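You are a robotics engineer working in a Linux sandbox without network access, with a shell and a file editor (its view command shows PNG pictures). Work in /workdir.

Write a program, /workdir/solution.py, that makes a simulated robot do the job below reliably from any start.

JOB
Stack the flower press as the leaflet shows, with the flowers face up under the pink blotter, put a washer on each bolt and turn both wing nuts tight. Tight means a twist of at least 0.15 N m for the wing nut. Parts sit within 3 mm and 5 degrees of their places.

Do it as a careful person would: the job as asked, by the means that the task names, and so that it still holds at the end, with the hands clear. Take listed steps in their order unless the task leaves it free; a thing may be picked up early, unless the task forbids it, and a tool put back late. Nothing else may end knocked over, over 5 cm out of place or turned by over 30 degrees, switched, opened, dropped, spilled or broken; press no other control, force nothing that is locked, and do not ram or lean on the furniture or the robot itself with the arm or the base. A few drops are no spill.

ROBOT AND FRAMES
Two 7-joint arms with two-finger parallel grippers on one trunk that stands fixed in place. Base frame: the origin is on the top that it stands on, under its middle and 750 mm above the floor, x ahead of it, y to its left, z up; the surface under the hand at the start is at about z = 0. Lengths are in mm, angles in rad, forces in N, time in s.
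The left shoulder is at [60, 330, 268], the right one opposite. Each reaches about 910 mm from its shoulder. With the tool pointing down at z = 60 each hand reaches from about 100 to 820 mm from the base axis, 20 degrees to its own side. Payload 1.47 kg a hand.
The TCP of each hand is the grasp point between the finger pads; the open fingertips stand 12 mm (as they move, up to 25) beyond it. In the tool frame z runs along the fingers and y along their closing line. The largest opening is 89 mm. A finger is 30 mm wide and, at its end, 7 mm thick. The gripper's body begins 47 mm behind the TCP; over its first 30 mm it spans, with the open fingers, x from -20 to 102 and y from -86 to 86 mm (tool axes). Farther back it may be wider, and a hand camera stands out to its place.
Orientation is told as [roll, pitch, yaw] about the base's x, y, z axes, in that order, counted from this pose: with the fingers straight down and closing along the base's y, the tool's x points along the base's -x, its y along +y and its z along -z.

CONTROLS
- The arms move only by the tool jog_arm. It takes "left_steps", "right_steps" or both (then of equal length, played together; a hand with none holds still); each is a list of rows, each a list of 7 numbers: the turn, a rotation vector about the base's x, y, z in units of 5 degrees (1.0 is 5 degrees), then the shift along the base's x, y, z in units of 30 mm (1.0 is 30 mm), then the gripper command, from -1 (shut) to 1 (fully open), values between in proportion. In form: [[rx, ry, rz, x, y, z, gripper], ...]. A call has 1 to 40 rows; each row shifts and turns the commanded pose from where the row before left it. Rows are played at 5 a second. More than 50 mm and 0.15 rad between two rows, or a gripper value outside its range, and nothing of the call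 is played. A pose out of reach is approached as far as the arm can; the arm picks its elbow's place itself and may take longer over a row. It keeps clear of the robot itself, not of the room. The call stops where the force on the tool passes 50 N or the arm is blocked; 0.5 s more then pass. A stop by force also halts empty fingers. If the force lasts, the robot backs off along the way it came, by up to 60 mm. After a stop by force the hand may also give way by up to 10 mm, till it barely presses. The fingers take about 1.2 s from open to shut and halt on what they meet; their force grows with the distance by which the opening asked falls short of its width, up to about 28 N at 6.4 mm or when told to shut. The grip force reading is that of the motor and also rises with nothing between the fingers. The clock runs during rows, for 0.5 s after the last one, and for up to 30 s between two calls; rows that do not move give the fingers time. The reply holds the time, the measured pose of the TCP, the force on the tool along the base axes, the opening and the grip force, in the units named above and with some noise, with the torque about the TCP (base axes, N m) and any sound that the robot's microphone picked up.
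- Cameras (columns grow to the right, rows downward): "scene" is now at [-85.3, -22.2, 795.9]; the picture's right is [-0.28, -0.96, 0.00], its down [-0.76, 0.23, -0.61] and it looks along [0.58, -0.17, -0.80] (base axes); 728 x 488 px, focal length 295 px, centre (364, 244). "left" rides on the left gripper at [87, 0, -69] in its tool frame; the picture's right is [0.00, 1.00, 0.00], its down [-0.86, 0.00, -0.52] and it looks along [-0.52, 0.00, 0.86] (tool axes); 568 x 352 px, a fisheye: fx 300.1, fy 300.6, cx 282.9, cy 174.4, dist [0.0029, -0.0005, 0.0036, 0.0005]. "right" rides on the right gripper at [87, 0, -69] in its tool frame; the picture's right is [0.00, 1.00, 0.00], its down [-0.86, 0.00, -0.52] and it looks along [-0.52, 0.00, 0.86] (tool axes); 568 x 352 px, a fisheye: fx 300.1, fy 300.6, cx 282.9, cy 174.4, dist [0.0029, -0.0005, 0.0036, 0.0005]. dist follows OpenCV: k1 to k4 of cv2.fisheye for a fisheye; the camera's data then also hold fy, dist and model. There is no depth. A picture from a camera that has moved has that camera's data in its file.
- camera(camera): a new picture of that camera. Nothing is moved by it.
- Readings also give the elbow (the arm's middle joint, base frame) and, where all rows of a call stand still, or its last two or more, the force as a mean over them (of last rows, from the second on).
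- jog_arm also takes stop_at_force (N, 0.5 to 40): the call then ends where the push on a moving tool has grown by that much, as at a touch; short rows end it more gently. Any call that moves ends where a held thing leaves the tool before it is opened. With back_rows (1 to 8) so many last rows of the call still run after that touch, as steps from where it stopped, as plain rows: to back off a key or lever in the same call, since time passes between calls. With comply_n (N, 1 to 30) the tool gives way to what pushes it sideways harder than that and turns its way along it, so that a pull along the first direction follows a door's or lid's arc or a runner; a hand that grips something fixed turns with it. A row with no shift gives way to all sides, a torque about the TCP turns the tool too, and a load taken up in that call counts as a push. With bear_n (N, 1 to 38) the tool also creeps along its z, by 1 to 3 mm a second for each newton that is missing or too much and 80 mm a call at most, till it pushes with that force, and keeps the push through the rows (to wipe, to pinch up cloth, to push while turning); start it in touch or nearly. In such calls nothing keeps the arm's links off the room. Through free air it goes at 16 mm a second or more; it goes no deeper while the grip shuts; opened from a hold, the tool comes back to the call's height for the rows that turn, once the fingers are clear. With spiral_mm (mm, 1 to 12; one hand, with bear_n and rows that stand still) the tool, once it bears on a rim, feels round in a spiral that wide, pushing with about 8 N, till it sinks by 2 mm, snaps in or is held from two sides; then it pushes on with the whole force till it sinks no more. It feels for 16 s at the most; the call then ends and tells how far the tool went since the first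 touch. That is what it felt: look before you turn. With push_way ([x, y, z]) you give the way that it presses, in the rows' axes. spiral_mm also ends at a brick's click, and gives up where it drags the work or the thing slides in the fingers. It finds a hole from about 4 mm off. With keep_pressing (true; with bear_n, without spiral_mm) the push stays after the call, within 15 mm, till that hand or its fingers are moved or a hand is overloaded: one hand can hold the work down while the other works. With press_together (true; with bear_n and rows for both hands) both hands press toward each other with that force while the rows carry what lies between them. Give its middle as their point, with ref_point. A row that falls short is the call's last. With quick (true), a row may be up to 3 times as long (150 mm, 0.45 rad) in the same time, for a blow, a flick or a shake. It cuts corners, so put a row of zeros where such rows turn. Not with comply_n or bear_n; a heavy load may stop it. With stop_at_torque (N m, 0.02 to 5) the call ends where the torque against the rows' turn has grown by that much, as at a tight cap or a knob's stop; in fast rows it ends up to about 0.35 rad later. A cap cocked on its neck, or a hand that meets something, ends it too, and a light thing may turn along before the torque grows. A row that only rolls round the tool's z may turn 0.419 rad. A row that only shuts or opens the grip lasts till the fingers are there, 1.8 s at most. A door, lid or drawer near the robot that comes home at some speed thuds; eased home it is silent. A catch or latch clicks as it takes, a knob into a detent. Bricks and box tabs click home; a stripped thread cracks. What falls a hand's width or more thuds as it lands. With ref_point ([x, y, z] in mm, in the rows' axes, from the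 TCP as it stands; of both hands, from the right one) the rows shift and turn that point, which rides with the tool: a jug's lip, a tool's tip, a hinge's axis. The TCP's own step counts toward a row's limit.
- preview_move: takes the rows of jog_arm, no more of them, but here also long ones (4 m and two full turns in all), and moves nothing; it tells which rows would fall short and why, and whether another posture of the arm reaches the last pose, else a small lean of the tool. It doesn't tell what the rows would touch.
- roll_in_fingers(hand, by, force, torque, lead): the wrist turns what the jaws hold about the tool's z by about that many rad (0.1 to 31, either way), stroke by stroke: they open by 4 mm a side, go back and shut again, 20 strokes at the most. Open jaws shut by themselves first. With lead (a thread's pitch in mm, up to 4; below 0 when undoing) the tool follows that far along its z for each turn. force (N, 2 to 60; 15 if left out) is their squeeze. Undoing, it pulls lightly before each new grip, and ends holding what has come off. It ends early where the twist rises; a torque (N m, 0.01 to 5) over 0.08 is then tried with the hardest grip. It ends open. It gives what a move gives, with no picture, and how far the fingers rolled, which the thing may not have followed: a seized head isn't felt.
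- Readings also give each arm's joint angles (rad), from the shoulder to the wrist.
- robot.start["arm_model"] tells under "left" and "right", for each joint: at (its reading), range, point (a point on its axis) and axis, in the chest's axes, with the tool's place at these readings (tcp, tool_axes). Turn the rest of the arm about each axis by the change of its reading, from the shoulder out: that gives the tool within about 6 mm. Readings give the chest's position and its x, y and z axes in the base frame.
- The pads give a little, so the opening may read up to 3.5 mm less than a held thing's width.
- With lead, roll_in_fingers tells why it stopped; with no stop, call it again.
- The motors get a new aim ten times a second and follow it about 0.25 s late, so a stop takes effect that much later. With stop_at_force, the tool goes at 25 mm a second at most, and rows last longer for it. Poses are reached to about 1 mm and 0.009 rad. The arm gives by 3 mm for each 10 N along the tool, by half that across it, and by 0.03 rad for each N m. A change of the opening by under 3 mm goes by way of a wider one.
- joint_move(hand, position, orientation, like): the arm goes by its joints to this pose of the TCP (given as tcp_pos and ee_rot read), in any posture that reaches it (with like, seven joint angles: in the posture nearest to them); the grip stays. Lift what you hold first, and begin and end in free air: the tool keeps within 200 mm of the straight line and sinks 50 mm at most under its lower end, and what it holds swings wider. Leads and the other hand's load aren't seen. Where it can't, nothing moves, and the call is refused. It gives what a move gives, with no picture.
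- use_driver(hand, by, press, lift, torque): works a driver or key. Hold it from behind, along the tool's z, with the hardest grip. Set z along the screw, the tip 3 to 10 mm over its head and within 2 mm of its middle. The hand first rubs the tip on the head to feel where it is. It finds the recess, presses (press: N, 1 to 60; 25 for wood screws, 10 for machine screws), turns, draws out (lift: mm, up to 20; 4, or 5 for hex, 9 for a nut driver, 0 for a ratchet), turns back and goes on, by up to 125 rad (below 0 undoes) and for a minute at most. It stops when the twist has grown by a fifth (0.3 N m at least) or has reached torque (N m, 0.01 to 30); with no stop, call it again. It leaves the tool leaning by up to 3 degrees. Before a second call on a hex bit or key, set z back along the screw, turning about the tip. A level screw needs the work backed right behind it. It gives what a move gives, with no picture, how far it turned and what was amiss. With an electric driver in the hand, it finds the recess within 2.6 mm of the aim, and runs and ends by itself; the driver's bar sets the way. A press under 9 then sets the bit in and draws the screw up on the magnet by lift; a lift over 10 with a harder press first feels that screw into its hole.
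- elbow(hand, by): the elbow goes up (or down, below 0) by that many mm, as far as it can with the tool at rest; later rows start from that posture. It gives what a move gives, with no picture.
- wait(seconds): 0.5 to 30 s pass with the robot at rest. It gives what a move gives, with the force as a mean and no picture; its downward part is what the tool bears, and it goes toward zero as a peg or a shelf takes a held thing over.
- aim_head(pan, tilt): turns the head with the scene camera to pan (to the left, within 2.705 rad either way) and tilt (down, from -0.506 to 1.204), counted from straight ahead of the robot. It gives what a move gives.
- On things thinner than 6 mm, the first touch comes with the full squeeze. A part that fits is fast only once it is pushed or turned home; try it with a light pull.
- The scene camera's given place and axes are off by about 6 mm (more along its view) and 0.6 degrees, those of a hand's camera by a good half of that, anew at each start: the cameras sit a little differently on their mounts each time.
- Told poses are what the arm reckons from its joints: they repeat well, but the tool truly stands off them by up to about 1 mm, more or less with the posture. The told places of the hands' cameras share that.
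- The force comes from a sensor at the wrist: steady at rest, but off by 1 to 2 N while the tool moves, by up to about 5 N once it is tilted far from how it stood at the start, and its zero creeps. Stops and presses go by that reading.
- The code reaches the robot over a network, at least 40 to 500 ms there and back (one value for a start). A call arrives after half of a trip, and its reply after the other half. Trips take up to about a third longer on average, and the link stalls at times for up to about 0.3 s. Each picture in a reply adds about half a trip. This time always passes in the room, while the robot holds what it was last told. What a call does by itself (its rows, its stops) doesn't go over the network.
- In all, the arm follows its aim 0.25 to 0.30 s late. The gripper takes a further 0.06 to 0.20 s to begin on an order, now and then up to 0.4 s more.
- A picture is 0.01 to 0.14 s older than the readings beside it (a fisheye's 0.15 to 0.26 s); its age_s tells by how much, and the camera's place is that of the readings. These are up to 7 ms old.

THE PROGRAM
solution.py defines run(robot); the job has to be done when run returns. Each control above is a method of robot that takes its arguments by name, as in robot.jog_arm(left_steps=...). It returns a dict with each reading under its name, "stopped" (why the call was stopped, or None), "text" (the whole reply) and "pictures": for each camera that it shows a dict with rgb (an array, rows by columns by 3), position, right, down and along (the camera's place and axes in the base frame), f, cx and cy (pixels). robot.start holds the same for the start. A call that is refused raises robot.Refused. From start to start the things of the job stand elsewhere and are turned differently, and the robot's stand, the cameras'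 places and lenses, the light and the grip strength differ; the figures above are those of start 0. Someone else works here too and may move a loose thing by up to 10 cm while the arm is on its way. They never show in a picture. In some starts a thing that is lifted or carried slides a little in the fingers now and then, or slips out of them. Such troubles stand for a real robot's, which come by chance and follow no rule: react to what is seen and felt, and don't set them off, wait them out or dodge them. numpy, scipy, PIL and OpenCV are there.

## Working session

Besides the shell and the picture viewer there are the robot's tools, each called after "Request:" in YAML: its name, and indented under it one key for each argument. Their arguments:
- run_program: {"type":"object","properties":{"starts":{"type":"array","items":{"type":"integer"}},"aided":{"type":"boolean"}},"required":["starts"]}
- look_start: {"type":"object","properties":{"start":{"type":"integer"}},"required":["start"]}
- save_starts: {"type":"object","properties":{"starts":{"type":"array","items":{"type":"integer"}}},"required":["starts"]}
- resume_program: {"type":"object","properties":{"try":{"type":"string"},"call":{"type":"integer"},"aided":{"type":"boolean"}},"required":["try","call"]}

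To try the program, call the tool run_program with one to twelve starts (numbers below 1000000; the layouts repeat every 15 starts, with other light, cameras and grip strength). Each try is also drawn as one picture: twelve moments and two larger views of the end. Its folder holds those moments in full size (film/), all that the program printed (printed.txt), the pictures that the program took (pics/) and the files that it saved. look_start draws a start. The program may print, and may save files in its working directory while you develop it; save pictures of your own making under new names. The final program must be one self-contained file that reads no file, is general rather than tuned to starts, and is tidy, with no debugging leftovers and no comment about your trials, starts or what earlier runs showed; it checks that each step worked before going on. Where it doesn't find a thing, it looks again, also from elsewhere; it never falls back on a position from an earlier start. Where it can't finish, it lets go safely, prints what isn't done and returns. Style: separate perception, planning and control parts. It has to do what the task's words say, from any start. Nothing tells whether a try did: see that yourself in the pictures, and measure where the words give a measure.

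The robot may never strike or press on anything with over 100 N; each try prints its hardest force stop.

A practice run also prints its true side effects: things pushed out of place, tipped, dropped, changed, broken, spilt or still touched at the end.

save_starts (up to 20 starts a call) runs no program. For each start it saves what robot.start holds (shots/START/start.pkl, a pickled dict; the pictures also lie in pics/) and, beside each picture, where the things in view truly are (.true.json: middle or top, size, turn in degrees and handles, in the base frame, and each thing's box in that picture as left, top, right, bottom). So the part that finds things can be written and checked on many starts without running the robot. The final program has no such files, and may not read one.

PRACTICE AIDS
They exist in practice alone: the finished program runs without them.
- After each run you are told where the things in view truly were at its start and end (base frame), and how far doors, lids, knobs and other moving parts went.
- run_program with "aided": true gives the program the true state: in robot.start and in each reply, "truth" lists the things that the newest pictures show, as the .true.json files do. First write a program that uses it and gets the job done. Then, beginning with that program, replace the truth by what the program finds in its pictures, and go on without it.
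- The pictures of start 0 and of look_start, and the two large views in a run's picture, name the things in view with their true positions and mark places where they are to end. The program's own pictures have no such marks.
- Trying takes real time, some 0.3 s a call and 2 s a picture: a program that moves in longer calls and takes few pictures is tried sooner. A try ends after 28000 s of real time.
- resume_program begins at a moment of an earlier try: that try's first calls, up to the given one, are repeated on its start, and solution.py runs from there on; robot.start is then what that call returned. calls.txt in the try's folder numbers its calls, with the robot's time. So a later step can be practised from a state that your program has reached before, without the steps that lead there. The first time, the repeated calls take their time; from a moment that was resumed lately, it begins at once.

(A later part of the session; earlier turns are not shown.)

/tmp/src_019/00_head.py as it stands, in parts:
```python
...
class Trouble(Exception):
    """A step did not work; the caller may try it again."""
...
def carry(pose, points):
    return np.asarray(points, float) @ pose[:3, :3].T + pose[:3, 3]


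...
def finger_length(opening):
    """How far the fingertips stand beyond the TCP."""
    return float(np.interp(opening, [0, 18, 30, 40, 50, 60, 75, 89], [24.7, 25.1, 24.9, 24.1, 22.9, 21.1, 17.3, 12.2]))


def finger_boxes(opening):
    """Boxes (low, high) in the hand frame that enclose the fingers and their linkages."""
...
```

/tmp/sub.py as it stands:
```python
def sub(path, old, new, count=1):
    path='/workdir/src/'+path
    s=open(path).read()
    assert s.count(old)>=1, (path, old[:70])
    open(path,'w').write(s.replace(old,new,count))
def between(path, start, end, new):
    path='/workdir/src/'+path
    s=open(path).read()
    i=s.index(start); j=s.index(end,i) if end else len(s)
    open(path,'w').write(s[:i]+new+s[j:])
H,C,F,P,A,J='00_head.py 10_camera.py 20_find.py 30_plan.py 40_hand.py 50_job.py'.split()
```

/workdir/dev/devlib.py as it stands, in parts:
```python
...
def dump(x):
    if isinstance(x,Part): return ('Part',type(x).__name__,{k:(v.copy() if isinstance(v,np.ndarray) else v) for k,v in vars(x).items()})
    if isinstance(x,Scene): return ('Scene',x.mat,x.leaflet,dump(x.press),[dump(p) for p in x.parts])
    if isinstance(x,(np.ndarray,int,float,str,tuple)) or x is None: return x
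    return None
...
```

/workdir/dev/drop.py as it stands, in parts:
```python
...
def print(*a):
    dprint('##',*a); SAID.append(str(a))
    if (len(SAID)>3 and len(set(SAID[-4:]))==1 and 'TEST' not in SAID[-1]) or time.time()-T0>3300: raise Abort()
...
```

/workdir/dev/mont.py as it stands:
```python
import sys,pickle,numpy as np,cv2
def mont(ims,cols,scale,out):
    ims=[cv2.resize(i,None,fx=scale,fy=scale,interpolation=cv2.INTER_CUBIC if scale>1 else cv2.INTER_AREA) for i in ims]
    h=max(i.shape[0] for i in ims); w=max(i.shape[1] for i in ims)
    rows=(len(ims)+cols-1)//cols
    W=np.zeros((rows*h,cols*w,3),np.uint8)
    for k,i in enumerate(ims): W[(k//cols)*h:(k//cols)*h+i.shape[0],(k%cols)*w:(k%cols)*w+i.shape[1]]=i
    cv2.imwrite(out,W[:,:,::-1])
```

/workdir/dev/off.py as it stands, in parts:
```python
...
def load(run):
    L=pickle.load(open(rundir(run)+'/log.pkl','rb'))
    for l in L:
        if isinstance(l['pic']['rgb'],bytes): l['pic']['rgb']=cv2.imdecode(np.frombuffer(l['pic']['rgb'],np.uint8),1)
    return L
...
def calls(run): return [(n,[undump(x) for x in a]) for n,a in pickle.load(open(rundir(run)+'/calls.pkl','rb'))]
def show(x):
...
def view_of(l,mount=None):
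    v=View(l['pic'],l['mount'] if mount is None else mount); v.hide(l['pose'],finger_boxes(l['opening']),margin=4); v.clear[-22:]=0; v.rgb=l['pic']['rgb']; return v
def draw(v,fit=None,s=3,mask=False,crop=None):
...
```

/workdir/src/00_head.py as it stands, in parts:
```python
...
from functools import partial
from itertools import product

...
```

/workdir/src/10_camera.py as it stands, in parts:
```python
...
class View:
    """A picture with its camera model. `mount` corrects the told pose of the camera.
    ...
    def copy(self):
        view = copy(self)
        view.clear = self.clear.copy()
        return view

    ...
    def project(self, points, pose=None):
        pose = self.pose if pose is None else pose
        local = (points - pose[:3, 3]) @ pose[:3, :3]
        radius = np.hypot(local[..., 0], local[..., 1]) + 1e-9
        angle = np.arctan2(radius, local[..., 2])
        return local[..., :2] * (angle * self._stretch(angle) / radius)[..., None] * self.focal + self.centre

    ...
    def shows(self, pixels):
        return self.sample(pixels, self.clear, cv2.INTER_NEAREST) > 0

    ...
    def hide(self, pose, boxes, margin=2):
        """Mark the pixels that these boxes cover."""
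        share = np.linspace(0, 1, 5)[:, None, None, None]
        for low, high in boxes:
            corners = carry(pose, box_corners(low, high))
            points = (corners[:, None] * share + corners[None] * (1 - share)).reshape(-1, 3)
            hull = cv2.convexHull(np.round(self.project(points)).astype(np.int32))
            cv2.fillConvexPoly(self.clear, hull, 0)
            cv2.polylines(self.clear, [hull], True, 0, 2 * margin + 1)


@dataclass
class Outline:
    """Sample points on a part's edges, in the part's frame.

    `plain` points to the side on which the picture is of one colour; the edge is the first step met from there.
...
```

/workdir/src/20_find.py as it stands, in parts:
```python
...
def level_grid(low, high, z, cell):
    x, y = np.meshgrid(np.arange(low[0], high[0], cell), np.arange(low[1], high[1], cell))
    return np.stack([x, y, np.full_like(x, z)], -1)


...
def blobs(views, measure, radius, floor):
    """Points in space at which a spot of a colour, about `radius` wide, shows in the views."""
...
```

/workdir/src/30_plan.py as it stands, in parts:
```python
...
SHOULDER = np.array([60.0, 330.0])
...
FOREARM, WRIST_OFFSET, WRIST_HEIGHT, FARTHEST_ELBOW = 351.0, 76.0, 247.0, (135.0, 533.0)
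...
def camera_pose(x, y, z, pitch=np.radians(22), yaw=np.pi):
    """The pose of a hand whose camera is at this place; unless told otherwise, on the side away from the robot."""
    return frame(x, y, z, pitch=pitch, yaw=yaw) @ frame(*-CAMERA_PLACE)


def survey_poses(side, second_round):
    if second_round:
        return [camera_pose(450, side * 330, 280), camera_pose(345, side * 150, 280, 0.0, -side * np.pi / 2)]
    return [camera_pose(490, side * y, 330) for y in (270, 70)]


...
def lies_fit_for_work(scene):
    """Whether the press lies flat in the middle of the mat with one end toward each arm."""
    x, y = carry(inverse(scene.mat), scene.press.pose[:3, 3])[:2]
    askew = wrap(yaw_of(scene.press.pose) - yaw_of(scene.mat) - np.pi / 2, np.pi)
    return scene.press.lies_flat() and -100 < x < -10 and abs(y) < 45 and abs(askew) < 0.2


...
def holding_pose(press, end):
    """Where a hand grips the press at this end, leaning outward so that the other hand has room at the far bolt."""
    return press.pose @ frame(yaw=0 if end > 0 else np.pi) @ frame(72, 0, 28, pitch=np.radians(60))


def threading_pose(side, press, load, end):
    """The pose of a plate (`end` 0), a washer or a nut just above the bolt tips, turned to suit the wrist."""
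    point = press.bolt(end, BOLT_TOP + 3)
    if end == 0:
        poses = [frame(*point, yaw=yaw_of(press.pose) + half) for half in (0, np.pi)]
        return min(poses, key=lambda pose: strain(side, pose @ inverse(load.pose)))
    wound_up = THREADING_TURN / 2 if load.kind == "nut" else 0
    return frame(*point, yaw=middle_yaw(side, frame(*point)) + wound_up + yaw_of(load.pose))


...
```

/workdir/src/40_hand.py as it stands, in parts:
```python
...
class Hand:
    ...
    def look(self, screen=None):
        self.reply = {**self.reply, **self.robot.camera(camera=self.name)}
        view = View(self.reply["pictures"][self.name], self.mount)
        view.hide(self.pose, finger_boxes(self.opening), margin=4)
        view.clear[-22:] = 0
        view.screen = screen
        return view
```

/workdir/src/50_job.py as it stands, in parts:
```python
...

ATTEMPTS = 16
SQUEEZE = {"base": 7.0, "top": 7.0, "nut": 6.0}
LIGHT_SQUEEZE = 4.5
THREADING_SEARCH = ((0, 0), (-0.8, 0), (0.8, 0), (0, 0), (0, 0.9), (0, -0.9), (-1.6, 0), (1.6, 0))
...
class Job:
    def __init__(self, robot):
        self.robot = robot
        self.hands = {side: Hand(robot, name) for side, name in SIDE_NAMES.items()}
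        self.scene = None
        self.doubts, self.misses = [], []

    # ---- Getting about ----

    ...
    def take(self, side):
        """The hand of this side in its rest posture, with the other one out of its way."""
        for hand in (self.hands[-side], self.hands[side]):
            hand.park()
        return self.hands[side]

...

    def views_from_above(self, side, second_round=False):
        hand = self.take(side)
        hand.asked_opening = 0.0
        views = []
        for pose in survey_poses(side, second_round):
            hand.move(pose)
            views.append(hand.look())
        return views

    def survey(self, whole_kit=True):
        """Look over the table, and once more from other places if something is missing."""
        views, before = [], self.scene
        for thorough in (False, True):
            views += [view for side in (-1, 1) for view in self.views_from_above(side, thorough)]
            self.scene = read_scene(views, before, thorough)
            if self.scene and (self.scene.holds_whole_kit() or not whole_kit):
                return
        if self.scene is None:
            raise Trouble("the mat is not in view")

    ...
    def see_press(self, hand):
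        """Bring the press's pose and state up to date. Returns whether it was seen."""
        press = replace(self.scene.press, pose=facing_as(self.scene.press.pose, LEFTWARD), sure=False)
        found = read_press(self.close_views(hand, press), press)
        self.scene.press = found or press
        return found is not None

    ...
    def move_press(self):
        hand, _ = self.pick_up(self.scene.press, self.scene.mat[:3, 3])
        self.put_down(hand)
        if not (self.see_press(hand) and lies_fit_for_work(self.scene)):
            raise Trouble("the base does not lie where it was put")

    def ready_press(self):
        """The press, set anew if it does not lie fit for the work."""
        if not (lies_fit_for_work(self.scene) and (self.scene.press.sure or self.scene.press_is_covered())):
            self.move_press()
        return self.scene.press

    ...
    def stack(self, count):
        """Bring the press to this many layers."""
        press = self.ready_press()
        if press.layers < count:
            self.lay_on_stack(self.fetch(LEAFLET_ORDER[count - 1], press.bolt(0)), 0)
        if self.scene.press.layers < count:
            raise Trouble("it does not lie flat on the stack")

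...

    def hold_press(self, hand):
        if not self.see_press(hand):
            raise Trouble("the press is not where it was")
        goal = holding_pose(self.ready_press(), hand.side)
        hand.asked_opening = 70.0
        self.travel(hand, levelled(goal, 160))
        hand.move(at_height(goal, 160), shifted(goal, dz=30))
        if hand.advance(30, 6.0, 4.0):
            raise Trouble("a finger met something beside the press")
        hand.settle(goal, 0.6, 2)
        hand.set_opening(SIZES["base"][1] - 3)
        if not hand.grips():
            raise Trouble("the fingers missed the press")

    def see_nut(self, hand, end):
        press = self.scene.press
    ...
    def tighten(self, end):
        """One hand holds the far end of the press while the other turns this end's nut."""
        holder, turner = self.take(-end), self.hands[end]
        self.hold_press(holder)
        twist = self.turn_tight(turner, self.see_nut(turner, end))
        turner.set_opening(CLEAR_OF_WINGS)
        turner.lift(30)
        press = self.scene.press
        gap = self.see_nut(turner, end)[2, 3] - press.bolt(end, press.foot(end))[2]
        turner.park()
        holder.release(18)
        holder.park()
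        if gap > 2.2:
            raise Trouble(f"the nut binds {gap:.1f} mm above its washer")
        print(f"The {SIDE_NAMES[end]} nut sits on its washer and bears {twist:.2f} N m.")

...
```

```bash
cd /workdir && for d in runs/021_* runs/016_*; do echo $d $(sed -n '/===== tightening the left nut/,$p' $d/out.txt | grep "read_press" | sed 's/.*PRESS (\([^ ]*\) \([^ ]*\) .* \([^ ]*\)) L.*/(\1 \2 \3)/'); done
```

```text
runs/021_start105 (426.2 27.1 86.0) (424.0 26.6 85.7) (424.2 26.9 84.5) (423.7 26.1 83.9)
runs/021_start106 (422.3 58.9 88.9) (422.7 58.8 88.3) (421.4 57.5 87.4) (422.4 59.3 87.0)
runs/021_start107 (436.3 -48.6 82.6) (437.4 -48.4 81.8) (436.2 -44.8 93.4) (436.2 -44.9 93.4) (436.7 -44.5 93.4) (435.7 -44.9 92.3) (436.2 -45.0 91.7)
runs/021_start108 (428.2 -39.8 91.6) (427.6 -40.7 91.1) (428.5 -40.2 90.8) (428.6 -40.5 90.0)
runs/021_start109 (373.7 -83.0 79.3) (372.8 -85.2 78.4) (420.3 -89.1 90.0) (420.3 -89.1 90.0) (419.2 -89.8 89.9) (420.0 -89.2 90.2) (419.6 -89.1 90.0)
runs/021_start110 (417.5 -36.7 87.9) (415.8 -36.6 88.3) (416.1 -36.5 88.8) (416.1 -36.7 88.2)
runs/021_start111 (422.7 -36.3 88.8) (422.0 -35.8 88.5) (421.8 -35.7 88.1) (421.4 -35.5 87.6)
runs/021_start112 (418.6 -39.5 91.7) (418.5 -38.4 91.6) (418.1 -38.7 91.3) (418.0 -38.4 91.4)
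runs/021_start113 (422.9 69.9 90.2) (422.4 71.1 90.2) (420.4 70.7 88.7) (420.4 71.5 89.0)
runs/021_start114 (419.8 60.6 90.0) (419.5 61.6 89.8) (420.6 58.8 90.3) (421.4 59.7 89.6)
runs/021_start115 (452.5 83.3 92.3) (452.2 82.4 92.1) (450.7 82.1 91.1) (451.3 81.2 90.5)
runs/021_start116 (438.2 -63.3 87.7) (438.0 -61.8 87.5) (437.3 -62.5 87.2) (438.5 -62.3 86.7)
runs/016_start0
runs/016_start10 (461.7 81.6 91.0) (461.3 81.5 90.8) (461.1 82.8 91.4) (461.4 82.1 90.8)
runs/016_start13
runs/016_start2 (445.7 -43.7 86.4) (446.6 -44.5 86.0) (445.7 -43.7 85.6) (446.1 -43.5 84.9)
runs/016_start4 (381.2 -93.0 86.5) (382.8 -93.8 86.0) (382.4 -94.6 85.9) (383.5 -94.8 85.2)
runs/016_start7
```

```bash
cd /workdir && for s in 105 106 107 108 109 110 111 112 113 114 115 116; do echo $s $(sed '/===== tightening the left nut/,$d' runs/021_start$s/out.txt | grep "read_press.*PRESS\|=====.*nut\|=====.*washer" | sed 's/.*PRESS (\([0-9]*\)[^ ]* \([-0-9]*\)[^ ]* .* \([^ ]*\)) L.*/(\1 \2 \3)/; s/===== starting the \(.\).*/N\1/; s/===== the \(.\).*/W\1/'); done; grep -h "advance', 'hold_press" runs/021_*/out.txt runs/016*/out.txt | cut -c1-120 | grep " r n"
```

```text
105 (422 27 88.3) (423 28 88.3) (421 27 88.9) (422 27 88.1) (423 28 88.0) (423 28 88.4) Wl (421 27 88.6) Wr (423 28 88.4) Nl (421 27 88.5) Nr (424 26 85.9)
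106 (420 58 90.2) (421 57 90.1) (421 58 89.9) (420 58 90.2) (420 57 90.2) (421 58 89.9) Wl (421 58 89.7) Wr (421 58 89.6) Nl (421 59 88.5) Nr (421 60 88.5) (421 59 88.6) (421 59 88.6) (421 59 88.6) (421 59 88.5) (421 59 88.5) (421 59 88.6) (421 59 88.5) (422 59 88.8)
107 (435 -43 88.0) (435 -43 88.0) (436 -43 88.0) (436 -43 87.5) (436 -43 87.9) (436 -43 87.3) (435 -43 87.1) Wl (436 -43 87.1) Wr (435 -44 87.2) Nl (434 -46 85.9) Nr (436 -48 82.6)
108 (430 -40 90.1) (431 -40 89.9) (429 -40 89.8) (429 -40 90.1) (430 -40 90.1) (430 -40 89.6) Wl (429 -40 89.5) Wr (430 -40 89.5) Nl (428 -39 88.8) Nr (428 -40 91.5)
109 (381 -87 89.5) (381 -86 90.4) (380 -87 89.9) (380 -87 89.9) (382 -86 89.8) (382 -86 89.4) Wl (382 -86 89.3) Wr (382 -87 89.3) Nl (373 -83 79.3) Nr (373 -83 79.2)
110 (419 -39 90.8) (420 -39 90.8) (419 -39 90.6) (419 -38 90.1) (419 -38 90.1) (419 -38 89.6) Wl (418 -38 89.7) Wr (419 -38 89.7) Nl (416 -37 87.7) Nr (417 -36 87.9)
111 (423 -37 88.7) (422 -37 88.5) (422 -37 89.2) (422 -37 89.2) (422 -37 88.9) (423 -36 89.1) Wl (422 -36 89.5) Wr (422 -36 89.2) Nl (422 -36 89.6) Nr (422 -36 89.1)
112 (419 -40 90.3) (420 -40 89.9) (420 -40 89.5) (419 -40 89.5) (419 -41 89.8) (420 -40 89.5) Wl (420 -39 89.3) Wr (420 -40 89.5) Nl (420 -40 89.4) (420 -40 89.4) (419 -38 89.6) Nr (418 -39 91.6)
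113 (425 68 90.0) (426 67 89.7) (425 69 90.2) (425 68 90.0) (426 67 89.6) (425 67 89.5) Wl (425 68 89.8) Wr (425 68 89.9) Nl (424 70 87.8) Nr (422 70 90.5)
114 (418 60 90.2) (418 59 91.0) (418 60 90.7) (419 60 90.4) (418 60 90.5) (418 59 90.6) Wl (418 60 90.8) Wr (418 60 90.9) Nl (419 60 89.8) Nr (419 61 89.9)
115 (427 51 6.7) (453 83 92.8) (452 83 92.7) (452 82 92.4) (452 83 92.5) (451 83 92.4) (453 84 92.4) Wl (453 83 92.4) Wr (453 83 92.5) Nl (452 82 92.5) Nr (452 82 92.3)
116 (444 -66 95.4) (444 -67 95.2) (444 -67 95.2) (444 -67 95.4) (444 -67 95.4) (444 -67 95.3) (443 -66 95.2) (443 -66 95.5) (444 -67 95.0) (444 -66 95.5) Wl (444 -66 95.5) Wr (444 -66 95.6) Nl (436 -63 87.4) Nr (437 -62 87.7)
   . 628 r n8 (420.9 -43.0 36.0 | 0.3 59.8 -93.8) w69.7/70.0 F[-0.1, 0.2, -0.4] Tz-0.02 J1 27 ey -266 ['advance', 'hold_
   . 1267 r n8 (416.5 -46.0 35.9 | -0.4 60.0 -96.1) w69.7/70.0 F[0.0, 0.0, -0.5] Tz0.01 J1 30 ey -262 ['advance', 'hold_
   . 1202 r n8 (420.3 -13.9 36.0 | 0.2 59.9 -90.7) w69.8/70.0 F[1.1, 0.3, 0.9] Tz0.15 J1 19 ey -272 ['advance', 'hold_pr
   . 1786 r n8 (417.7 -15.6 36.1 | -0.2 59.7 -92.5) w70.4/70.0 F[0.8, 0.0, 1.4] Tz0.11 J1 24 ey -265 ['advance', 'hold_p
   . 712 r n8 (428.0 -119.3 35.3 | 0.0 59.8 -97.2) w69.6/70.0 F[-0.4, -1.6, -0.2] Tz-0.02 J1 34 ey -264 ['advance', 'hol
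   . 1406 r n8 (438.9 -117.8 35.6 | -0.3 59.8 -88.0) w69.6/70.0 F[-0.3, -1.7, -0.8] Tz-0.05 J1 23 ey -278 ['advance', 'h
   . 564 r n8 (429.4 -110.6 36.1 | 0.0 60.1 -88.4) w70.4/70.0 F[0.1, -1.5, 0.8] Tz0.02 J1 27 ey -273 ['advance', 'hold_p
   . 1128 r n8 (429.9 -110.3 36.5 | 0.0 59.8 -89.4) w69.7/70.0 F[1.0, -1.6, 0.5] Tz0.16 J1 28 ey -271 ['advance', 'hold_
   . 585 r n8 (359.6 -153.9 35.9 | 0.0 59.7 -100.4) w69.2/70.0 F[-2.5, -0.9, 1.8] Tz-0.27 J1 95 ey -591 ['advance', 'hol
   . 1275 r n8 (419.1 -162.0 35.2 | -0.3 59.9 -90.2) w70.0/70.0 F[-2.3, -0.6, 2.3] Tz-0.29 J1 36 ey -256 ['advance', 'ho
   . 798 r n8 (415.4 -108.0 35.0 | -0.4 60.1 -92.5) w70.4/70.0 F[-0.2, -0.2, 1.3] Tz-0.03 J1 34 ey -261 ['advance', 'hol
   . 1514 r n8 (415.6 -109.1 35.6 | -0.2 60.0 -91.4) w70.4/70.0 F[-0.6, -0.2, 0.5] Tz-0.11 J1 34 ey -262 ['advance', 'ho
   . 634 r n8 (422.5 -108.4 35.8 | 0.1 60.1 -91.1) w69.2/70.0 F[0.3, -0.1, 0.4] Tz0.04 J1 32 ey -265 ['advance', 'hold_p
   . 1272 r n8 (419.5 -107.8 35.8 | 0.5 60.0 -91.4) w70.4/70.0 F[1.2, 0.4, 0.5] Tz0.14 J1 34 ey -262 ['advance', 'hold_p
   . 749 r n8 (420.7 -111.7 36.0 | -0.1 59.7 -88.2) w70.1/70.0 F[-2.0, 2.8, 1.5] Tz-0.24 J1 30 ey -267 ['advance', 'hold
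   . 1374 r n8 (419.9 -110.2 35.0 | 0.6 59.9 -88.3) w69.1/70.0 F[-2.3, 2.4, 1.6] Tz-0.28 J1 31 ey -266 ['advance', 'hold
   . 726 r n8 (423.5 -1.5 35.0 | -0.1 60.1 -90.0) w69.9/70.0 F[0.0, 0.1, -0.3] Tz0.00 J1 17 ey -274 ['advance', 'hold_pr
   . 1371 r n8 (419.4 -2.5 35.5 | -0.2 59.9 -91.5) w69.5/70.0 F[-0.1, 0.4, -0.3] Tz-0.02 J1 23 ey -262 ['advance', 'hold
   . 708 r n8 (419.9 -11.9 36.8 | 0.0 60.2 -89.7) w69.7/70.0 F[0.1, -0.1, 0.1] Tz0.01 J1 19 ey -273 ['advance', 'hold_pr
   . 1350 r n8 (420.5 -15.2 36.2 | -0.0 59.9 -89.8) w69.7/70.0 F[0.9, -0.8, -0.2] Tz0.14 J1 19 ey -272 ['advance', 'hold
   . 681 r n8 (455.0 11.9 36.0 | -0.3 60.1 -88.1) w70.0/70.0 F[-0.4, -0.4, -0.1] Tz-0.08 J1 5 ey -294 ['advance', 'hold_
   . 1300 r n8 (453.0 10.8 35.5 | -0.1 60.2 -89.0) w70.3/70.0 F[-0.7, -0.2, 0.0] Tz-0.11 J1 8 ey -288 ['advance', 'hold_
   . 1101 r n8 (434.5 -134.0 35.3 | 0.6 59.8 -92.0) w70.5/70.0 F[-0.5, -1.9, -1.5] Tz-0.02 J1 29 ey -272 ['advance', 'ho
   . 1708 r n8 (432.7 -133.8 35.3 | -0.1 59.7 -93.0) w69.5/70.0 F[-0.9, -2.2, -2.5] Tz-0.09 J1 30 ey -269 ['advance', 'h
   . 643 r n8 (463.7 11.1 37.3 | -0.3 59.5 -89.2) w69.7/70.0 F[-0.7, 0.2, -0.2] Tz-0.11 J1 6 ey -293 ['advance', 'hold_p
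   . 1214 r n8 (463.3 12.2 37.5 | 0.2 59.3 -88.4) w70.0/70.0 F[-1.1, -0.1, 0.2] Tz-0.18 J1 4 ey -297 ['advance', 'hold_p
   . 939 r n8 (441.6 -115.8 35.5 | -0.2 59.9 -93.6) w69.6/70.0 F[0.4, -1.5, -0.4] Tz0.04 J1 26 ey -275 ['advance', 'hold
   . 1600 r n8 (439.1 -115.3 36.0 | -0.1 59.3 -94.7) w69.6/70.0 F[-0.5, -1.8, -0.6] Tz-0.06 J1 29 ey -270 ['advance', 'h
   . 1029 r n8 (376.8 -165.3 36.1 | 0.1 59.9 -93.1) w70.5/70.0 F[1.1, 1.7, 0.6] Tz0.14 J1 103 ey -534 ['advance', 'hold_
   . 1659 r n8 (376.9 -165.7 35.8 | 0.5 59.9 -93.7) w69.9/70.0 F[1.2, 1.5, 0.3] Tz0.15 J1 102 ey -546 ['advance', 'hold_
```

```bash
cd /workdir && for s in 109 107; do sed -n '/===== starting the left nut/,/===== tightening the left/p' runs/021_start$s/out.txt | grep "thread\|start_nut\|read_press\|fit_bolts\|=====" | grep -v "pic " | cut -c1-250 ; done
```

```text
===== starting the left nut t 463.3 real 501
 > fit_bolts #92 (382.0 -86.7 8.0 | -0.0 0.0 89.3) cpu 0.0
   . 492 r n6 (382.8 -24.5 92.4 | -0.2 -0.1 -11.5) w31.6/26.0 F[-0.1, 0.0, 0.0] Tz0.00 J1 27 ey -276 ['thread', 'start_nut']   
   . 493 r n1 (383.0 -25.6 92.5 | -0.2 -0.2 -11.5) w31.6/26.0 F[-0.2, -0.1, -0.3] Tz0.01 J1 27 ey -277 ['settle', 'thread']   
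   . 496 r n13 (382.7 -25.4 84.8 | -0.0 -0.2 -11.5) w31.6/26.0 F[-0.6, -0.8, -0.2] Tz-0.01 J1 27 ey -275 ['advance', 'thread'] {'stop_at_force': 2.0} stopped in row 10 (right hand): the force on the tool changed by as much as was asked; the 
   . 504 r n37 (383.6 -23.4 83.9 | -0.4 -0.3 98.0) w31.6/26.0 F[-0.4, 2.5, 2.1] Tz0.01 J1 46 ey -264 ['turn_about', 'start_nut'] {'bear_n': 3}  
   . 506 r n2 (383.7 -23.7 113.0 | -0.4 -0.4 98.0) w43.7/43.6 F[-0.2, -0.2, -0.6] Tz0.01 J1 46 ey -277 ['lift', 'start_nut']   
 > read_press #96 PRESS (373.4 -83.9 8.0 | -0.0 0.0 79.3) L5 w[-1, 1] n[1] s0.87 cpu 0.5
===== starting the right nut t 512.9 real 579
 > fit_bolts #103 (373.8 -83.4 8.0 | -0.0 0.0 79.3) cpu 0.0
   . 544 r n6 (363.0 -147.1 92.7 | 0.1 0.1 -23.8) w31.6/26.0 F[-0.5, 0.0, -0.1] Tz0.01 J1 19 ey -317 ['thread', 'start_nut']   
   . 545 r n1 (362.4 -145.9 92.6 | 0.1 0.1 -23.4) w31.6/26.0 F[0.0, -0.2, -0.3] Tz0.02 J1 19 ey -317 ['settle', 'thread']   
   . 548 r n13 (362.1 -145.9 85.0 | 0.2 0.0 -23.4) w31.6/26.0 F[-0.4, -0.1, 0.2] Tz0.00 J1 19 ey -315 ['advance', 'thread'] {'stop_at_force': 2.0} stopped in row 11 (right hand): the force on the tool changed by as much as was asked; the 
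   . 556 r n37 (361.9 -144.1 83.8 | 0.0 -0.1 86.2) w31.6/26.0 F[-1.9, -1.4, 2.9] Tz0.03 J1 -1 ey -301 ['turn_about', 'start_nut'] {'bear_n': 3}  
   . 558 r n2 (361.9 -143.3 113.4 | -0.1 -0.1 86.2) w43.7/43.6 F[-0.1, -0.1, -0.4] Tz-0.01 J1 -0 ey -302 ['lift', 'start_nut']   
 > read_press #107 PRESS (373.9 -83.1 8.0 | -0.0 -0.0 79.2) L5 w[-1, 1] n[-1, 1] s0.79 cpu 0.8
===== tightening the left nut t 565.2 real 656
===== starting the left nut t 530.5 real 599
 > fit_bolts #91 (435.4 -43.9 8.0 | 0.0 0.0 87.2) cpu 0.0
   . 565 r n6 (437.6 20.0 92.0 | -0.1 0.0 -12.4) w32.1/26.0 F[0.4, -0.3, -0.2] Tz0.00 J1 19 ey -261 ['thread', 'start_nut']   
   . 566 r n1 (437.7 20.0 92.0 | -0.1 0.0 -12.4) w32.1/26.0 F[0.2, -0.3, 0.0] Tz0.00 J1 19 ey -261 ['settle', 'thread']   
   . 567 r n1 (437.7 19.0 92.8 | -0.1 0.0 -12.4) w32.1/26.0 F[0.1, -0.4, -0.4] Tz0.00 J1 19 ey -261 ['settle', 'thread']   
   . 568 r n4 (439.4 19.6 93.2 | -0.1 0.0 -12.9) w32.1/26.0 F[0.2, -0.3, -0.3] Tz-0.01 J1 19 ey -261 ['thread', 'start_nut']   
   . 569 r n1 (439.5 19.6 93.2 | -0.1 0.0 -12.9) w32.1/26.0 F[0.1, -0.5, -0.3] Tz-0.01 J1 19 ey -261 ['settle', 'thread']   
   . 570 r n1 (439.4 18.6 94.4 | -0.1 0.0 -12.9) w32.1/26.0 F[0.1, -0.3, -0.1] Tz0.00 J1 19 ey -262 ['settle', 'thread']   
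   . 572 r n4 (439.1 20.6 93.5 | -0.1 0.0 -12.9) w32.1/26.0 F[-0.2, -0.5, -0.1] Tz0.00 J1 19 ey -261 ['thread', 'start_nut']   
   . 573 r n1 (437.7 19.4 94.5 | -0.1 0.0 -12.9) w32.1/26.0 F[0.1, -0.6, -0.2] Tz0.01 J1 19 ey -261 ['settle', 'thread']   
   . 573 r n1 (438.8 19.4 94.5 | -0.1 0.0 -12.9) w32.1/26.0 F[0.1, -0.5, -0.1] Tz0.01 J1 19 ey -261 ['settle', 'thread']   
   . 577 r n13 (438.6 19.2 86.7 | -0.1 0.0 -12.9) w32.1/26.0 F[-0.1, -0.4, 0.2] Tz-0.02 J1 19 ey -260 ['advance', 'thread'] {'stop_at_force': 2.0} stopped in row 12 (right hand): the force on the tool changed by as much as was asked; the 
   . 585 r n37 (438.5 17.2 85.8 | -0.3 -0.2 97.0) w32.1/26.0 F[1.1, 0.4, 3.4] Tz0.03 J1 53 ey -219 ['turn_about', 'start_nut'] {'bear_n': 3}  
   . 587 r n2 (438.2 17.9 114.2 | -0.3 -0.2 97.0) w44.1/44.1 F[0.4, -0.4, -0.3] Tz0.00 J1 54 ey -230 ['lift', 'start_nut']   
 > read_press #97 PRESS (434.2 -46.0 8.0 | 0.0 0.0 85.9) L5 w[-1, 1] n[1] s0.77 cpu 0.5
===== starting the right nut t 593.7 real 685
 > fit_bolts #109 (435.3 -45.6 8.0 | 0.0 0.0 85.9) cpu 0.0
   . 670 r n6 (431.5 -108.1 92.6 | -0.1 -0.2 -24.2) w31.5/26.0 F[0.2, -0.1, 0.0] Tz0.01 J1 10 ey -298 ['thread', 'start_nut']   
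   . 671 r n1 (431.6 -107.0 92.5 | -0.1 -0.2 -24.2) w31.5/26.0 F[0.3, -0.4, -0.2] Tz0.01 J1 10 ey -298 ['settle', 'thread']   
   . 674 r n13 (431.9 -107.3 84.0 | -0.1 -0.2 -24.2) w31.5/26.0 F[1.1, -0.3, 0.0] Tz-0.01 J1 10 ey -297 ['advance', 'thread'] {'stop_at_force': 2.0} stopped in row 13 (right hand): the force on the tool changed by as much as was asked; the 
   . 682 r n37 (429.4 -108.3 82.9 | -0.2 -0.3 86.0) w31.5/26.0 F[0.6, -2.2, 1.2] Tz-0.01 J1 27 ey -289 ['turn_about', 'start_nut'] {'bear_n': 3}  
   . 685 r n2 (429.1 -107.3 112.7 | -0.2 -0.3 86.0) w44.1/43.5 F[0.3, -0.3, 0.0] Tz0.00 J1 27 ey -297 ['lift', 'start_nut']   
 > read_press #113 PRESS (436.2 -48.6 8.0 | 0.0 0.0 82.6) L5 w[-1, 1] n[-1, 1] s0.83 cpu 0.7
===== tightening the left nut t 691.7 real 787
```

```bash
cd /workdir && grep -A12 "> read_scene" runs/021_start106/out.txt | grep "read_scene\|^      nut" | cut -c1-150 | head -50; grep -n "fit_part.*nut\|=====" runs/021_start106/out.txt | cut -c1-120
```

```text
 > read_scene #0 mat (456.8 63.4 0.0 | 0.0 -0.0 -0.1) leaf (277.9 -4.0 0.0 | 0.0 -27.0 2.0)
      nut (611.2 37.6 2.0 | 0.0 0.0 135.0) s0.58
      nut (309.2 231.1 10.3 | 20.0 30.6 125.5) s0.55 cpu 5.6
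 > read_scene #3 mat (450.5 58.9 -0.0 | -0.0 0.0 -0.0) leaf (273.8 -6.0 0.0 | -0.0 -27.0 3.0)
      nut (611.0 33.3 -2.0 | 0.0 0.0 135.0) s0.83 cpu 4.1
 > read_scene #4 mat (450.6 59.0 -0.0 | -0.0 -0.0 0.0) leaf (276.0 -6.0 0.0 | -0.0 -27.0 3.0)
      nut (610.5 33.5 -1.0 | 0.0 0.0 135.0) s0.83
 > read_scene #103 mat (450.6 58.9 -0.0 | -0.0 -0.0 0.0) leaf (272.0 -6.0 0.0 | -0.0 -27.0 3.0)
 > read_scene #104 mat (450.7 59.1 -0.0 | -0.0 -0.0 0.0) leaf (276.0 -6.0 0.0 | -0.0 -27.0 3.0)
 > read_scene #108 mat (450.6 59.0 -0.0 | -0.0 -0.0 0.0) leaf (272.1 -8.0 0.0 | -0.0 -27.0 3.0)
 > read_scene #109 mat (450.6 59.0 -0.0 | -0.0 -0.0 0.0) leaf (276.0 -6.0 0.0 | -0.0 -27.0 3.0)
 > read_scene #113 mat (450.4 59.0 -0.0 | -0.0 -0.0 0.0) leaf (271.7 -6.0 0.0 | -0.0 -27.0 3.0)
 > read_scene #114 mat (450.4 59.2 -0.0 | -0.0 -0.0 0.1) leaf (275.7 -6.0 0.0 | -0.0 -27.0 3.0)
 > read_scene #118 mat (450.4 59.2 -0.0 | -0.0 -0.0 0.0) leaf (271.8 -8.0 0.0 | -0.0 -27.0 3.0)
 > read_scene #119 mat (450.5 59.2 -0.0 | -0.0 -0.0 0.0) leaf (275.8 -6.0 0.0 | -0.0 -27.0 3.0)
 > read_scene #123 mat (450.5 59.1 -0.0 | -0.0 -0.0 0.0) leaf (272.0 -10.0 0.0 | -0.0 -27.0 3.0)
 > read_scene #124 mat (450.5 59.1 -0.0 | -0.0 -0.0 0.0) leaf (275.8 -6.0 0.0 | -0.0 -27.0 3.0)
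 > read_scene #128 mat (450.5 59.0 -0.0 | -0.0 -0.0 0.0) leaf (275.9 -8.0 0.0 | -0.0 -27.0 3.0)
 > read_scene #129 mat (450.6 59.1 -0.0 | -0.0 -0.0 0.0) leaf (275.8 -4.0 0.0 | -0.0 -27.0 3.0)
 > read_scene #133 mat (450.6 59.0 -0.0 | -0.0 -0.0 0.0) leaf (273.8 -4.0 0.0 | -0.0 -27.0 3.0)
 > read_scene #134 mat (450.6 59.1 -0.0 | -0.0 -0.0 0.0) leaf (275.9 -6.0 0.0 | -0.0 -27.0 3.0)
 > read_scene #138 mat (450.6 58.8 -0.0 | -0.0 -0.0 0.0) leaf (273.9 -6.0 0.0 | -0.0 -27.0 3.0)
      nut (308.8 228.9 9.9 | -0.0 54.0 120.0) s0.61 cpu 5.2
1:===== calibrating the left camera t 0.0 real 0
36:===== calibrating the right camera t 47.2 real 66
53:===== placing the base t 75.0 real 105
114:===== layer 1, the spacer t 176.4 real 309
190:===== layer 2, the flower blotter t 252.4 real 401
228:===== layer 3, the pink blotter t 298.6 real 451
267:===== layer 4, the spacer t 344.5 real 498
305:===== layer 5, the top t 389.9 real 547
348:===== the left washer t 437.2 real 603
390:===== the right washer t 480.8 real 653
430:===== starting the left nut t 522.6 real 696
436: > fit_part #89 nut (610.0 33.8 -0.9 | -0.0 0.0 -40.5) s0.92 cpu 0.9
474:===== starting the right nut t 578.5 real 763
703: > fit_part #139 nut (297.4 241.9 0.1 | 0.0 -0.0 109.2) s0.93 cpu 0.9
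739:===== tightening the left nut t 1180.4 real 1781
827:===== tightening the right nut t 1470.7 real 2954
920:===== trying the left nut again t 1768.8 real 4103
957:===== the last look t 1833.0 real 4239
```

```bash
cd /workdir && cat > /tmp/t1.py <<'E'
exec(open('/workdir/dev/off.py').read())
run='021_start106'
L=load(run); C=calls(run)
n,a=C[104]; print(n,a[0])
views=[view_of(L[i]) for i in a[0]]
p=np.array([297.4,241.9,7])
ims=[]
for v in views:
    px=v.project(p); print(np.round(v.eye),np.round(px),v.shows(px[None]))
    im=draw(v,s=4,mask=True,crop=(*px,40)) if 0<px[0]<568 and 0<px[1]<352 else np.zeros((320,320,3),np.uint8)
    ims.append(im)
cv2.imwrite('/tmp/a.png',np.vstack([np.hstack(ims[:4]),np.hstack(ims[4:])])[...,::-1])
for s in blobs(views,brassiness,11.0,0.1): print(show(s))
E
python /tmp/t1.py
```

```text
read_scene [113, 114, 115, 116, 117, 118, 119, 120]
[ 486. -274.  329.] [ -8. 250.] [False]
[486. -74. 329.] [ 66. 264.] [False]
[490. 270. 329.] [304. 289.] [False]
[490.  70. 328.] [148. 282.] [False]
[ 474. -333.  280.] [-45. 248.] [False]
[ 342. -146.  281.] [310. 295.] [False]
[477. 330. 278.] [363. 300.] [False]
[344. 148. 279.] [223. -87.] [False]
spot (422.2 123.3 62.0 | 0.0 0.0 0.0) s0.31
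spot (307.3 233.3 14.0 | 0.0 0.0 0.0) s0.10
spot (245.9 -146.4 69.0 | 0.0 0.0 0.0) s0.08
```

View /tmp/a.png

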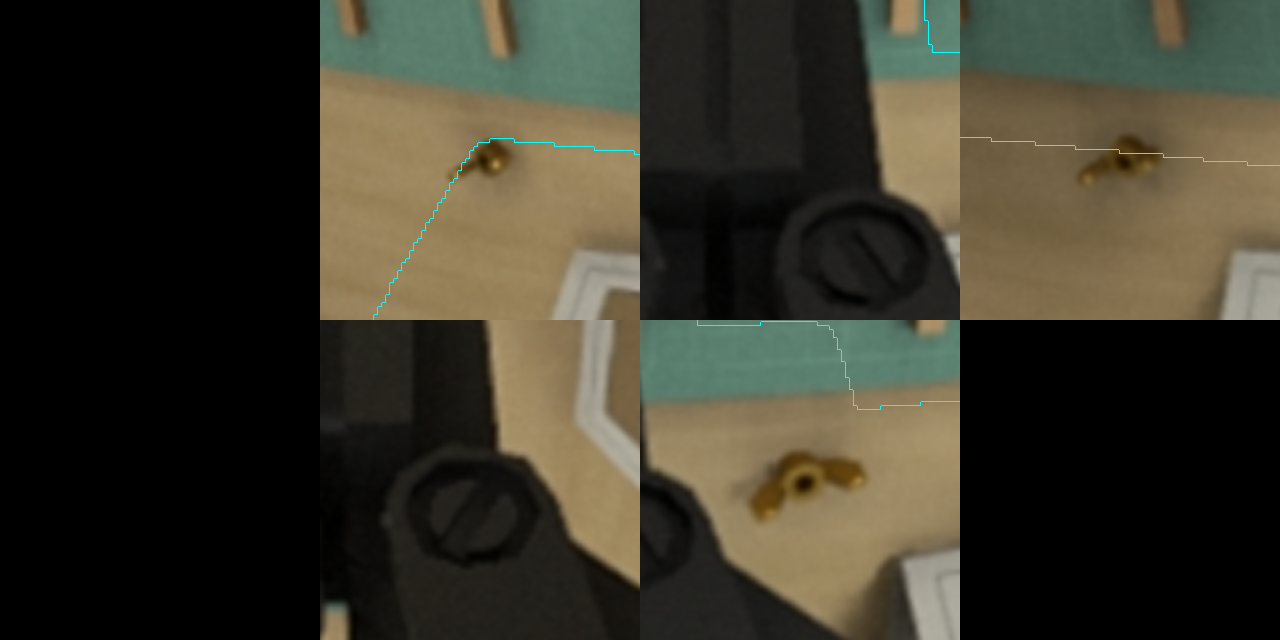

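```bash
cd /workdir && cat > /tmp/t2.py <<'E'
exec(open('/workdir/dev/off.py').read())
run='021_start106'
L=load(run); C=calls(run)
n,a=C[104]
views=[view_of(L[i]) for i in a[0]]
g=level_grid((200,-560),(660,600),7.0,2.0)
def cov(vs):
    c=0
    for v in vs:
        px=v.project(g); d=np.linalg.norm(g-v.eye,axis=-1)
        m=cv2.erode(v.shows(px).astype(np.uint8),np.ones((13,13),np.uint8))
        c=c+m*(d<480)
    return c
pal=np.array([[0,0,255],[0,200,255],[0,200,0],[0,120,0],[0,80,0],[0,60,0],[0,40,0],[0,0,0],[0,0,0]],np.uint8)
ims=[pal[cov(v)].transpose(1,0,2)[::-1,::-1].copy() for v in (views[:4],views)]
for im in ims:
    for x in range(200,661,100): cv2.line(im,(0,(660-x)//2),(580,(660-x)//2),(255,255,255)); cv2.putText(im,str(x),(2,(660-x)//2),0,0.4,(255,255,255))
    for y in range(-500,501,100): cv2.line(im,((600-y)//2,0),((600-y)//2,230),(255,255,255)); cv2.putText(im,str(y),((600-y)//2,10),0,0.35,(255,255,255))
top=np.hstack(ims)
b=np.hstack([draw(views[i],s=1,mask=True)[...,::-1] for i in (2,7)])
b=cv2.copyMakeBorder(b,0,0,0,top.shape[1]-b.shape[1],0)
cv2.imwrite('/tmp/a.png',np.vstack([top,b]))
E
python /tmp/t2.py
```

```text
(no output)
```

View /tmp/a.png

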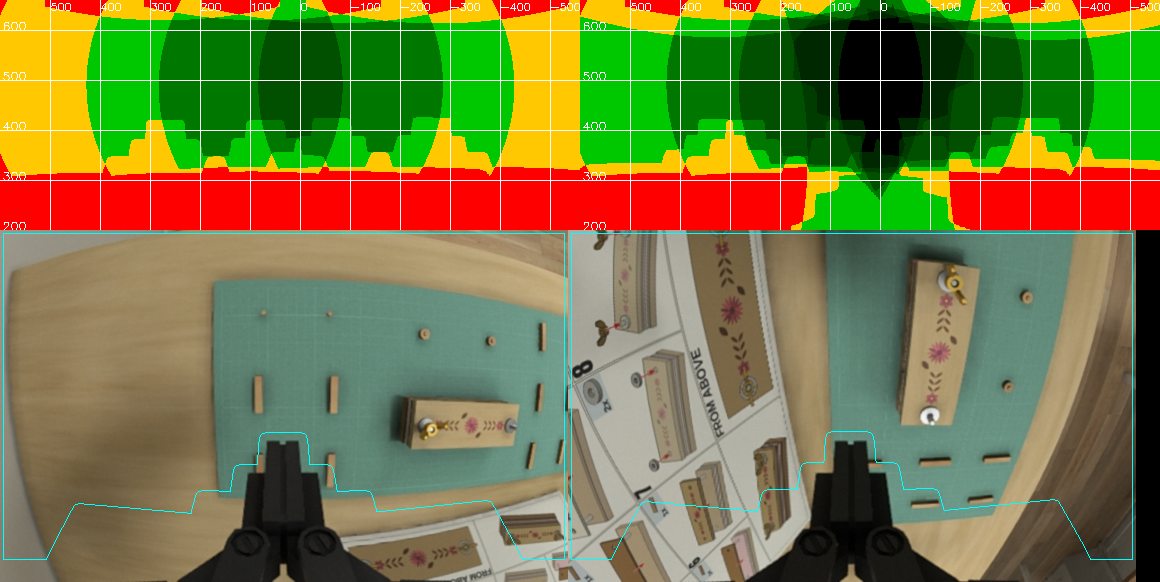

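```bash
cd /workdir && cat > /tmp/t3.py <<'E'
exec(open('/workdir/dev/off.py').read())
import collections
G=collections.defaultdict(list)
for run in ['021_start%d'%s for s in (105,106,107,110,112,115,116)]+['020_start85','020_start86']:
    for l in load(run):
        G[int(round(l['opening']/10))*10].append(l)
pickle.dump({k:v[::max(1,len(v)//25)] for k,v in G.items()},open('/tmp/G.pkl','wb'))
print({k:len(v) for k,v in G.items()})
E
python /tmp/t3.py; cat > /tmp/t4.py <<'E'
exec(open('/workdir/dev/off.py').read())
G=pickle.load(open('/tmp/G.pkl','rb'))
def seen_boxes(opening):
    half, tip = opening / 2, -finger_length(opening)
    return SIL(opening)
exec(open('/tmp/sil.py').read())
ims=[]
for k in (0,20,30,40,50,60):
    ls=G[k]; d=0; bad=0; m=0
    for l in ls:
        v=View(l['pic'],l['mount']); dark=(v.image.max(2)<70).astype(np.float32); d=d+dark
        v.hide(l['pose'],SIL(l['opening']),margin=4); m=m+v.clear; bad=bad+dark*v.clear
    im=np.stack([255-d/len(ls)*200]*3,-1).astype(np.uint8); im[bad/len(ls)>0.25]=(0,0,255)
    c,_=cv2.findContours((m/len(ls)>0.5).astype(np.uint8),cv2.RETR_LIST,cv2.CHAIN_APPROX_NONE); cv2.drawContours(im,c,-1,(255,100,0),1)
    cv2.putText(im,str(k),(10,190),0,0.6,(0,0,0)); ims.append(im[150:])
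cv2.imwrite('/tmp/a.png',np.vstack([np.hstack(ims[i:i+2]) for i in (0,2,4)]))
E
cat > /tmp/sil.py <<'E'
def SIL(o): return finger_boxes(o)[:6]
E
python /tmp/t4.py
```

```text
{0: 1156, 60: 60, 50: 229, 70: 9, 30: 117, 20: 92, 40: 14, 10: 1}
```

View /tmp/a.png

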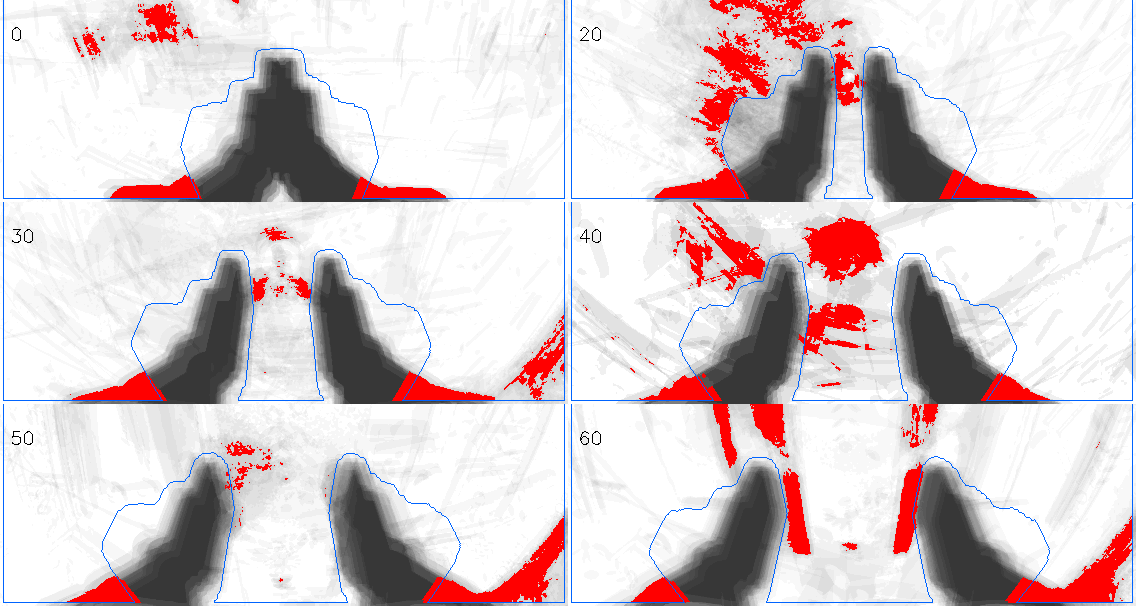

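```bash
cd /workdir && cp -r src /tmp/src_021 && python - <<'E'
exec(open('/tmp/sub.py').read())
sub(A,'''        view.hide(self.pose, finger_boxes(self.opening), margin=4)
        view.clear[-22:] = 0
''','''        view.hide_fingers(self.pose, self.opening)
''')
sub(C,'''            cv2.polylines(self.clear, [hull], True, 0, 2 * margin + 1)
''','''            cv2.polylines(self.clear, [hull], True, 0, 2 * margin + 1)

    def hide_fingers(self, hand, opening):
        """Mark the fingers; of their linkages only a strip along the picture's lower edge shows."""
        self.hide(hand, finger_boxes(opening)[:6], margin=4)
        self.clear[-30:] = 0
''')
sub(P,'''def survey_poses(side, second_round):
    if second_round:
        return [camera_pose(450, side * 330, 280), camera_pose(345, side * 150, 280, 0.0, -side * np.pi / 2)]
    return [camera_pose(490, side * y, 330) for y in (270, 70)]
''','''def survey_poses(side, second_round, aside):
    """Two poses from which a hand looks over its half of the table, shifted outward by `aside`."""
    if second_round:
        return [camera_pose(450, side * (330 + aside), 280),
                camera_pose(345, side * (150 + aside), 280, 0.0, -side * np.pi / 2)]
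    return [camera_pose(490, side * (y + aside), 330) for y in (270, 70)]
''')
sub(P,'''def threading_pose(''','''def is_easy_to_hold(press):
    """Whether each hand can grip its end of the press without its wrist coming close to the shoulder."""
    wrists = {side: carry(holding_pose(press, side), (0, 0, WRIST_HEIGHT)) for side in (1, -1)}
    return all(np.linalg.norm(wrist[:2] - SHOULDER * (1, side)) > 335 for side, wrist in wrists.items())


def threading_pose(''')
sub(J,'''        self.doubts, self.misses = [], []
''','''        self.doubts, self.misses = [], []
        self.viewpoints = cycle(SURVEY_SHIFTS)
''')
sub(J,'''ATTEMPTS = 16
''','''ATTEMPTS = 16
SURVEY_SHIFTS = (0, 0, -35, 25)
''')
sub(H,'from itertools import product','from itertools import cycle, product')
sub(J,'def views_from_above(self, side, second_round=False):','def views_from_above(self, side, second_round=False, aside=0):')
sub(J,'survey_poses(side, second_round):','survey_poses(side, second_round, aside):')
sub(J,'''        views, before = [], self.scene
''','''        views, before, aside = [], self.scene, next(self.viewpoints)
''')
sub(J,'self.views_from_above(side, thorough)]','self.views_from_above(side, thorough, aside)]')
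sub(J,'''    def hold_press(self, hand):
        if not self.see_press(hand):
            raise Trouble("the press is not where it was")
        goal = holding_pose(self.ready_press(), hand.side)
''','''    def hold_press(self, side):
        """Grip the press at the end on this side. Returns the hand that holds it; the other one is at rest."""
        if not self.see_press(self.take(side)):
            raise Trouble("the press is not where it was")
        if not (lies_fit_for_work(self.scene) and is_easy_to_hold(self.scene.press)):
            self.move_press()
        hand, goal = self.take(side), holding_pose(self.scene.press, side)
''')
sub(J,'''            raise Trouble("the fingers missed the press")
''','''            raise Trouble("the fingers missed the press")
        return hand
''')
sub(J,'''        holder, turner = self.take(-end), self.hands[end]
        self.hold_press(holder)
''','''        holder, turner = self.hold_press(-end), self.hands[end]
''')
E
sed -i "s/v.hide(l\['pose'\],finger_boxes(l\['opening'\]),margin=4); v.clear\[-22:\]=0;/v.hide_fingers(l['pose'],l['opening']);/" dev/off.py; grep -n hide_fingers dev/off.py | cut -c1-80; python /tmp/t2.py
```

```text
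31:    v=View(l['pic'],l['mount'] if mount is None else mount); v.hide_fingers(l
```

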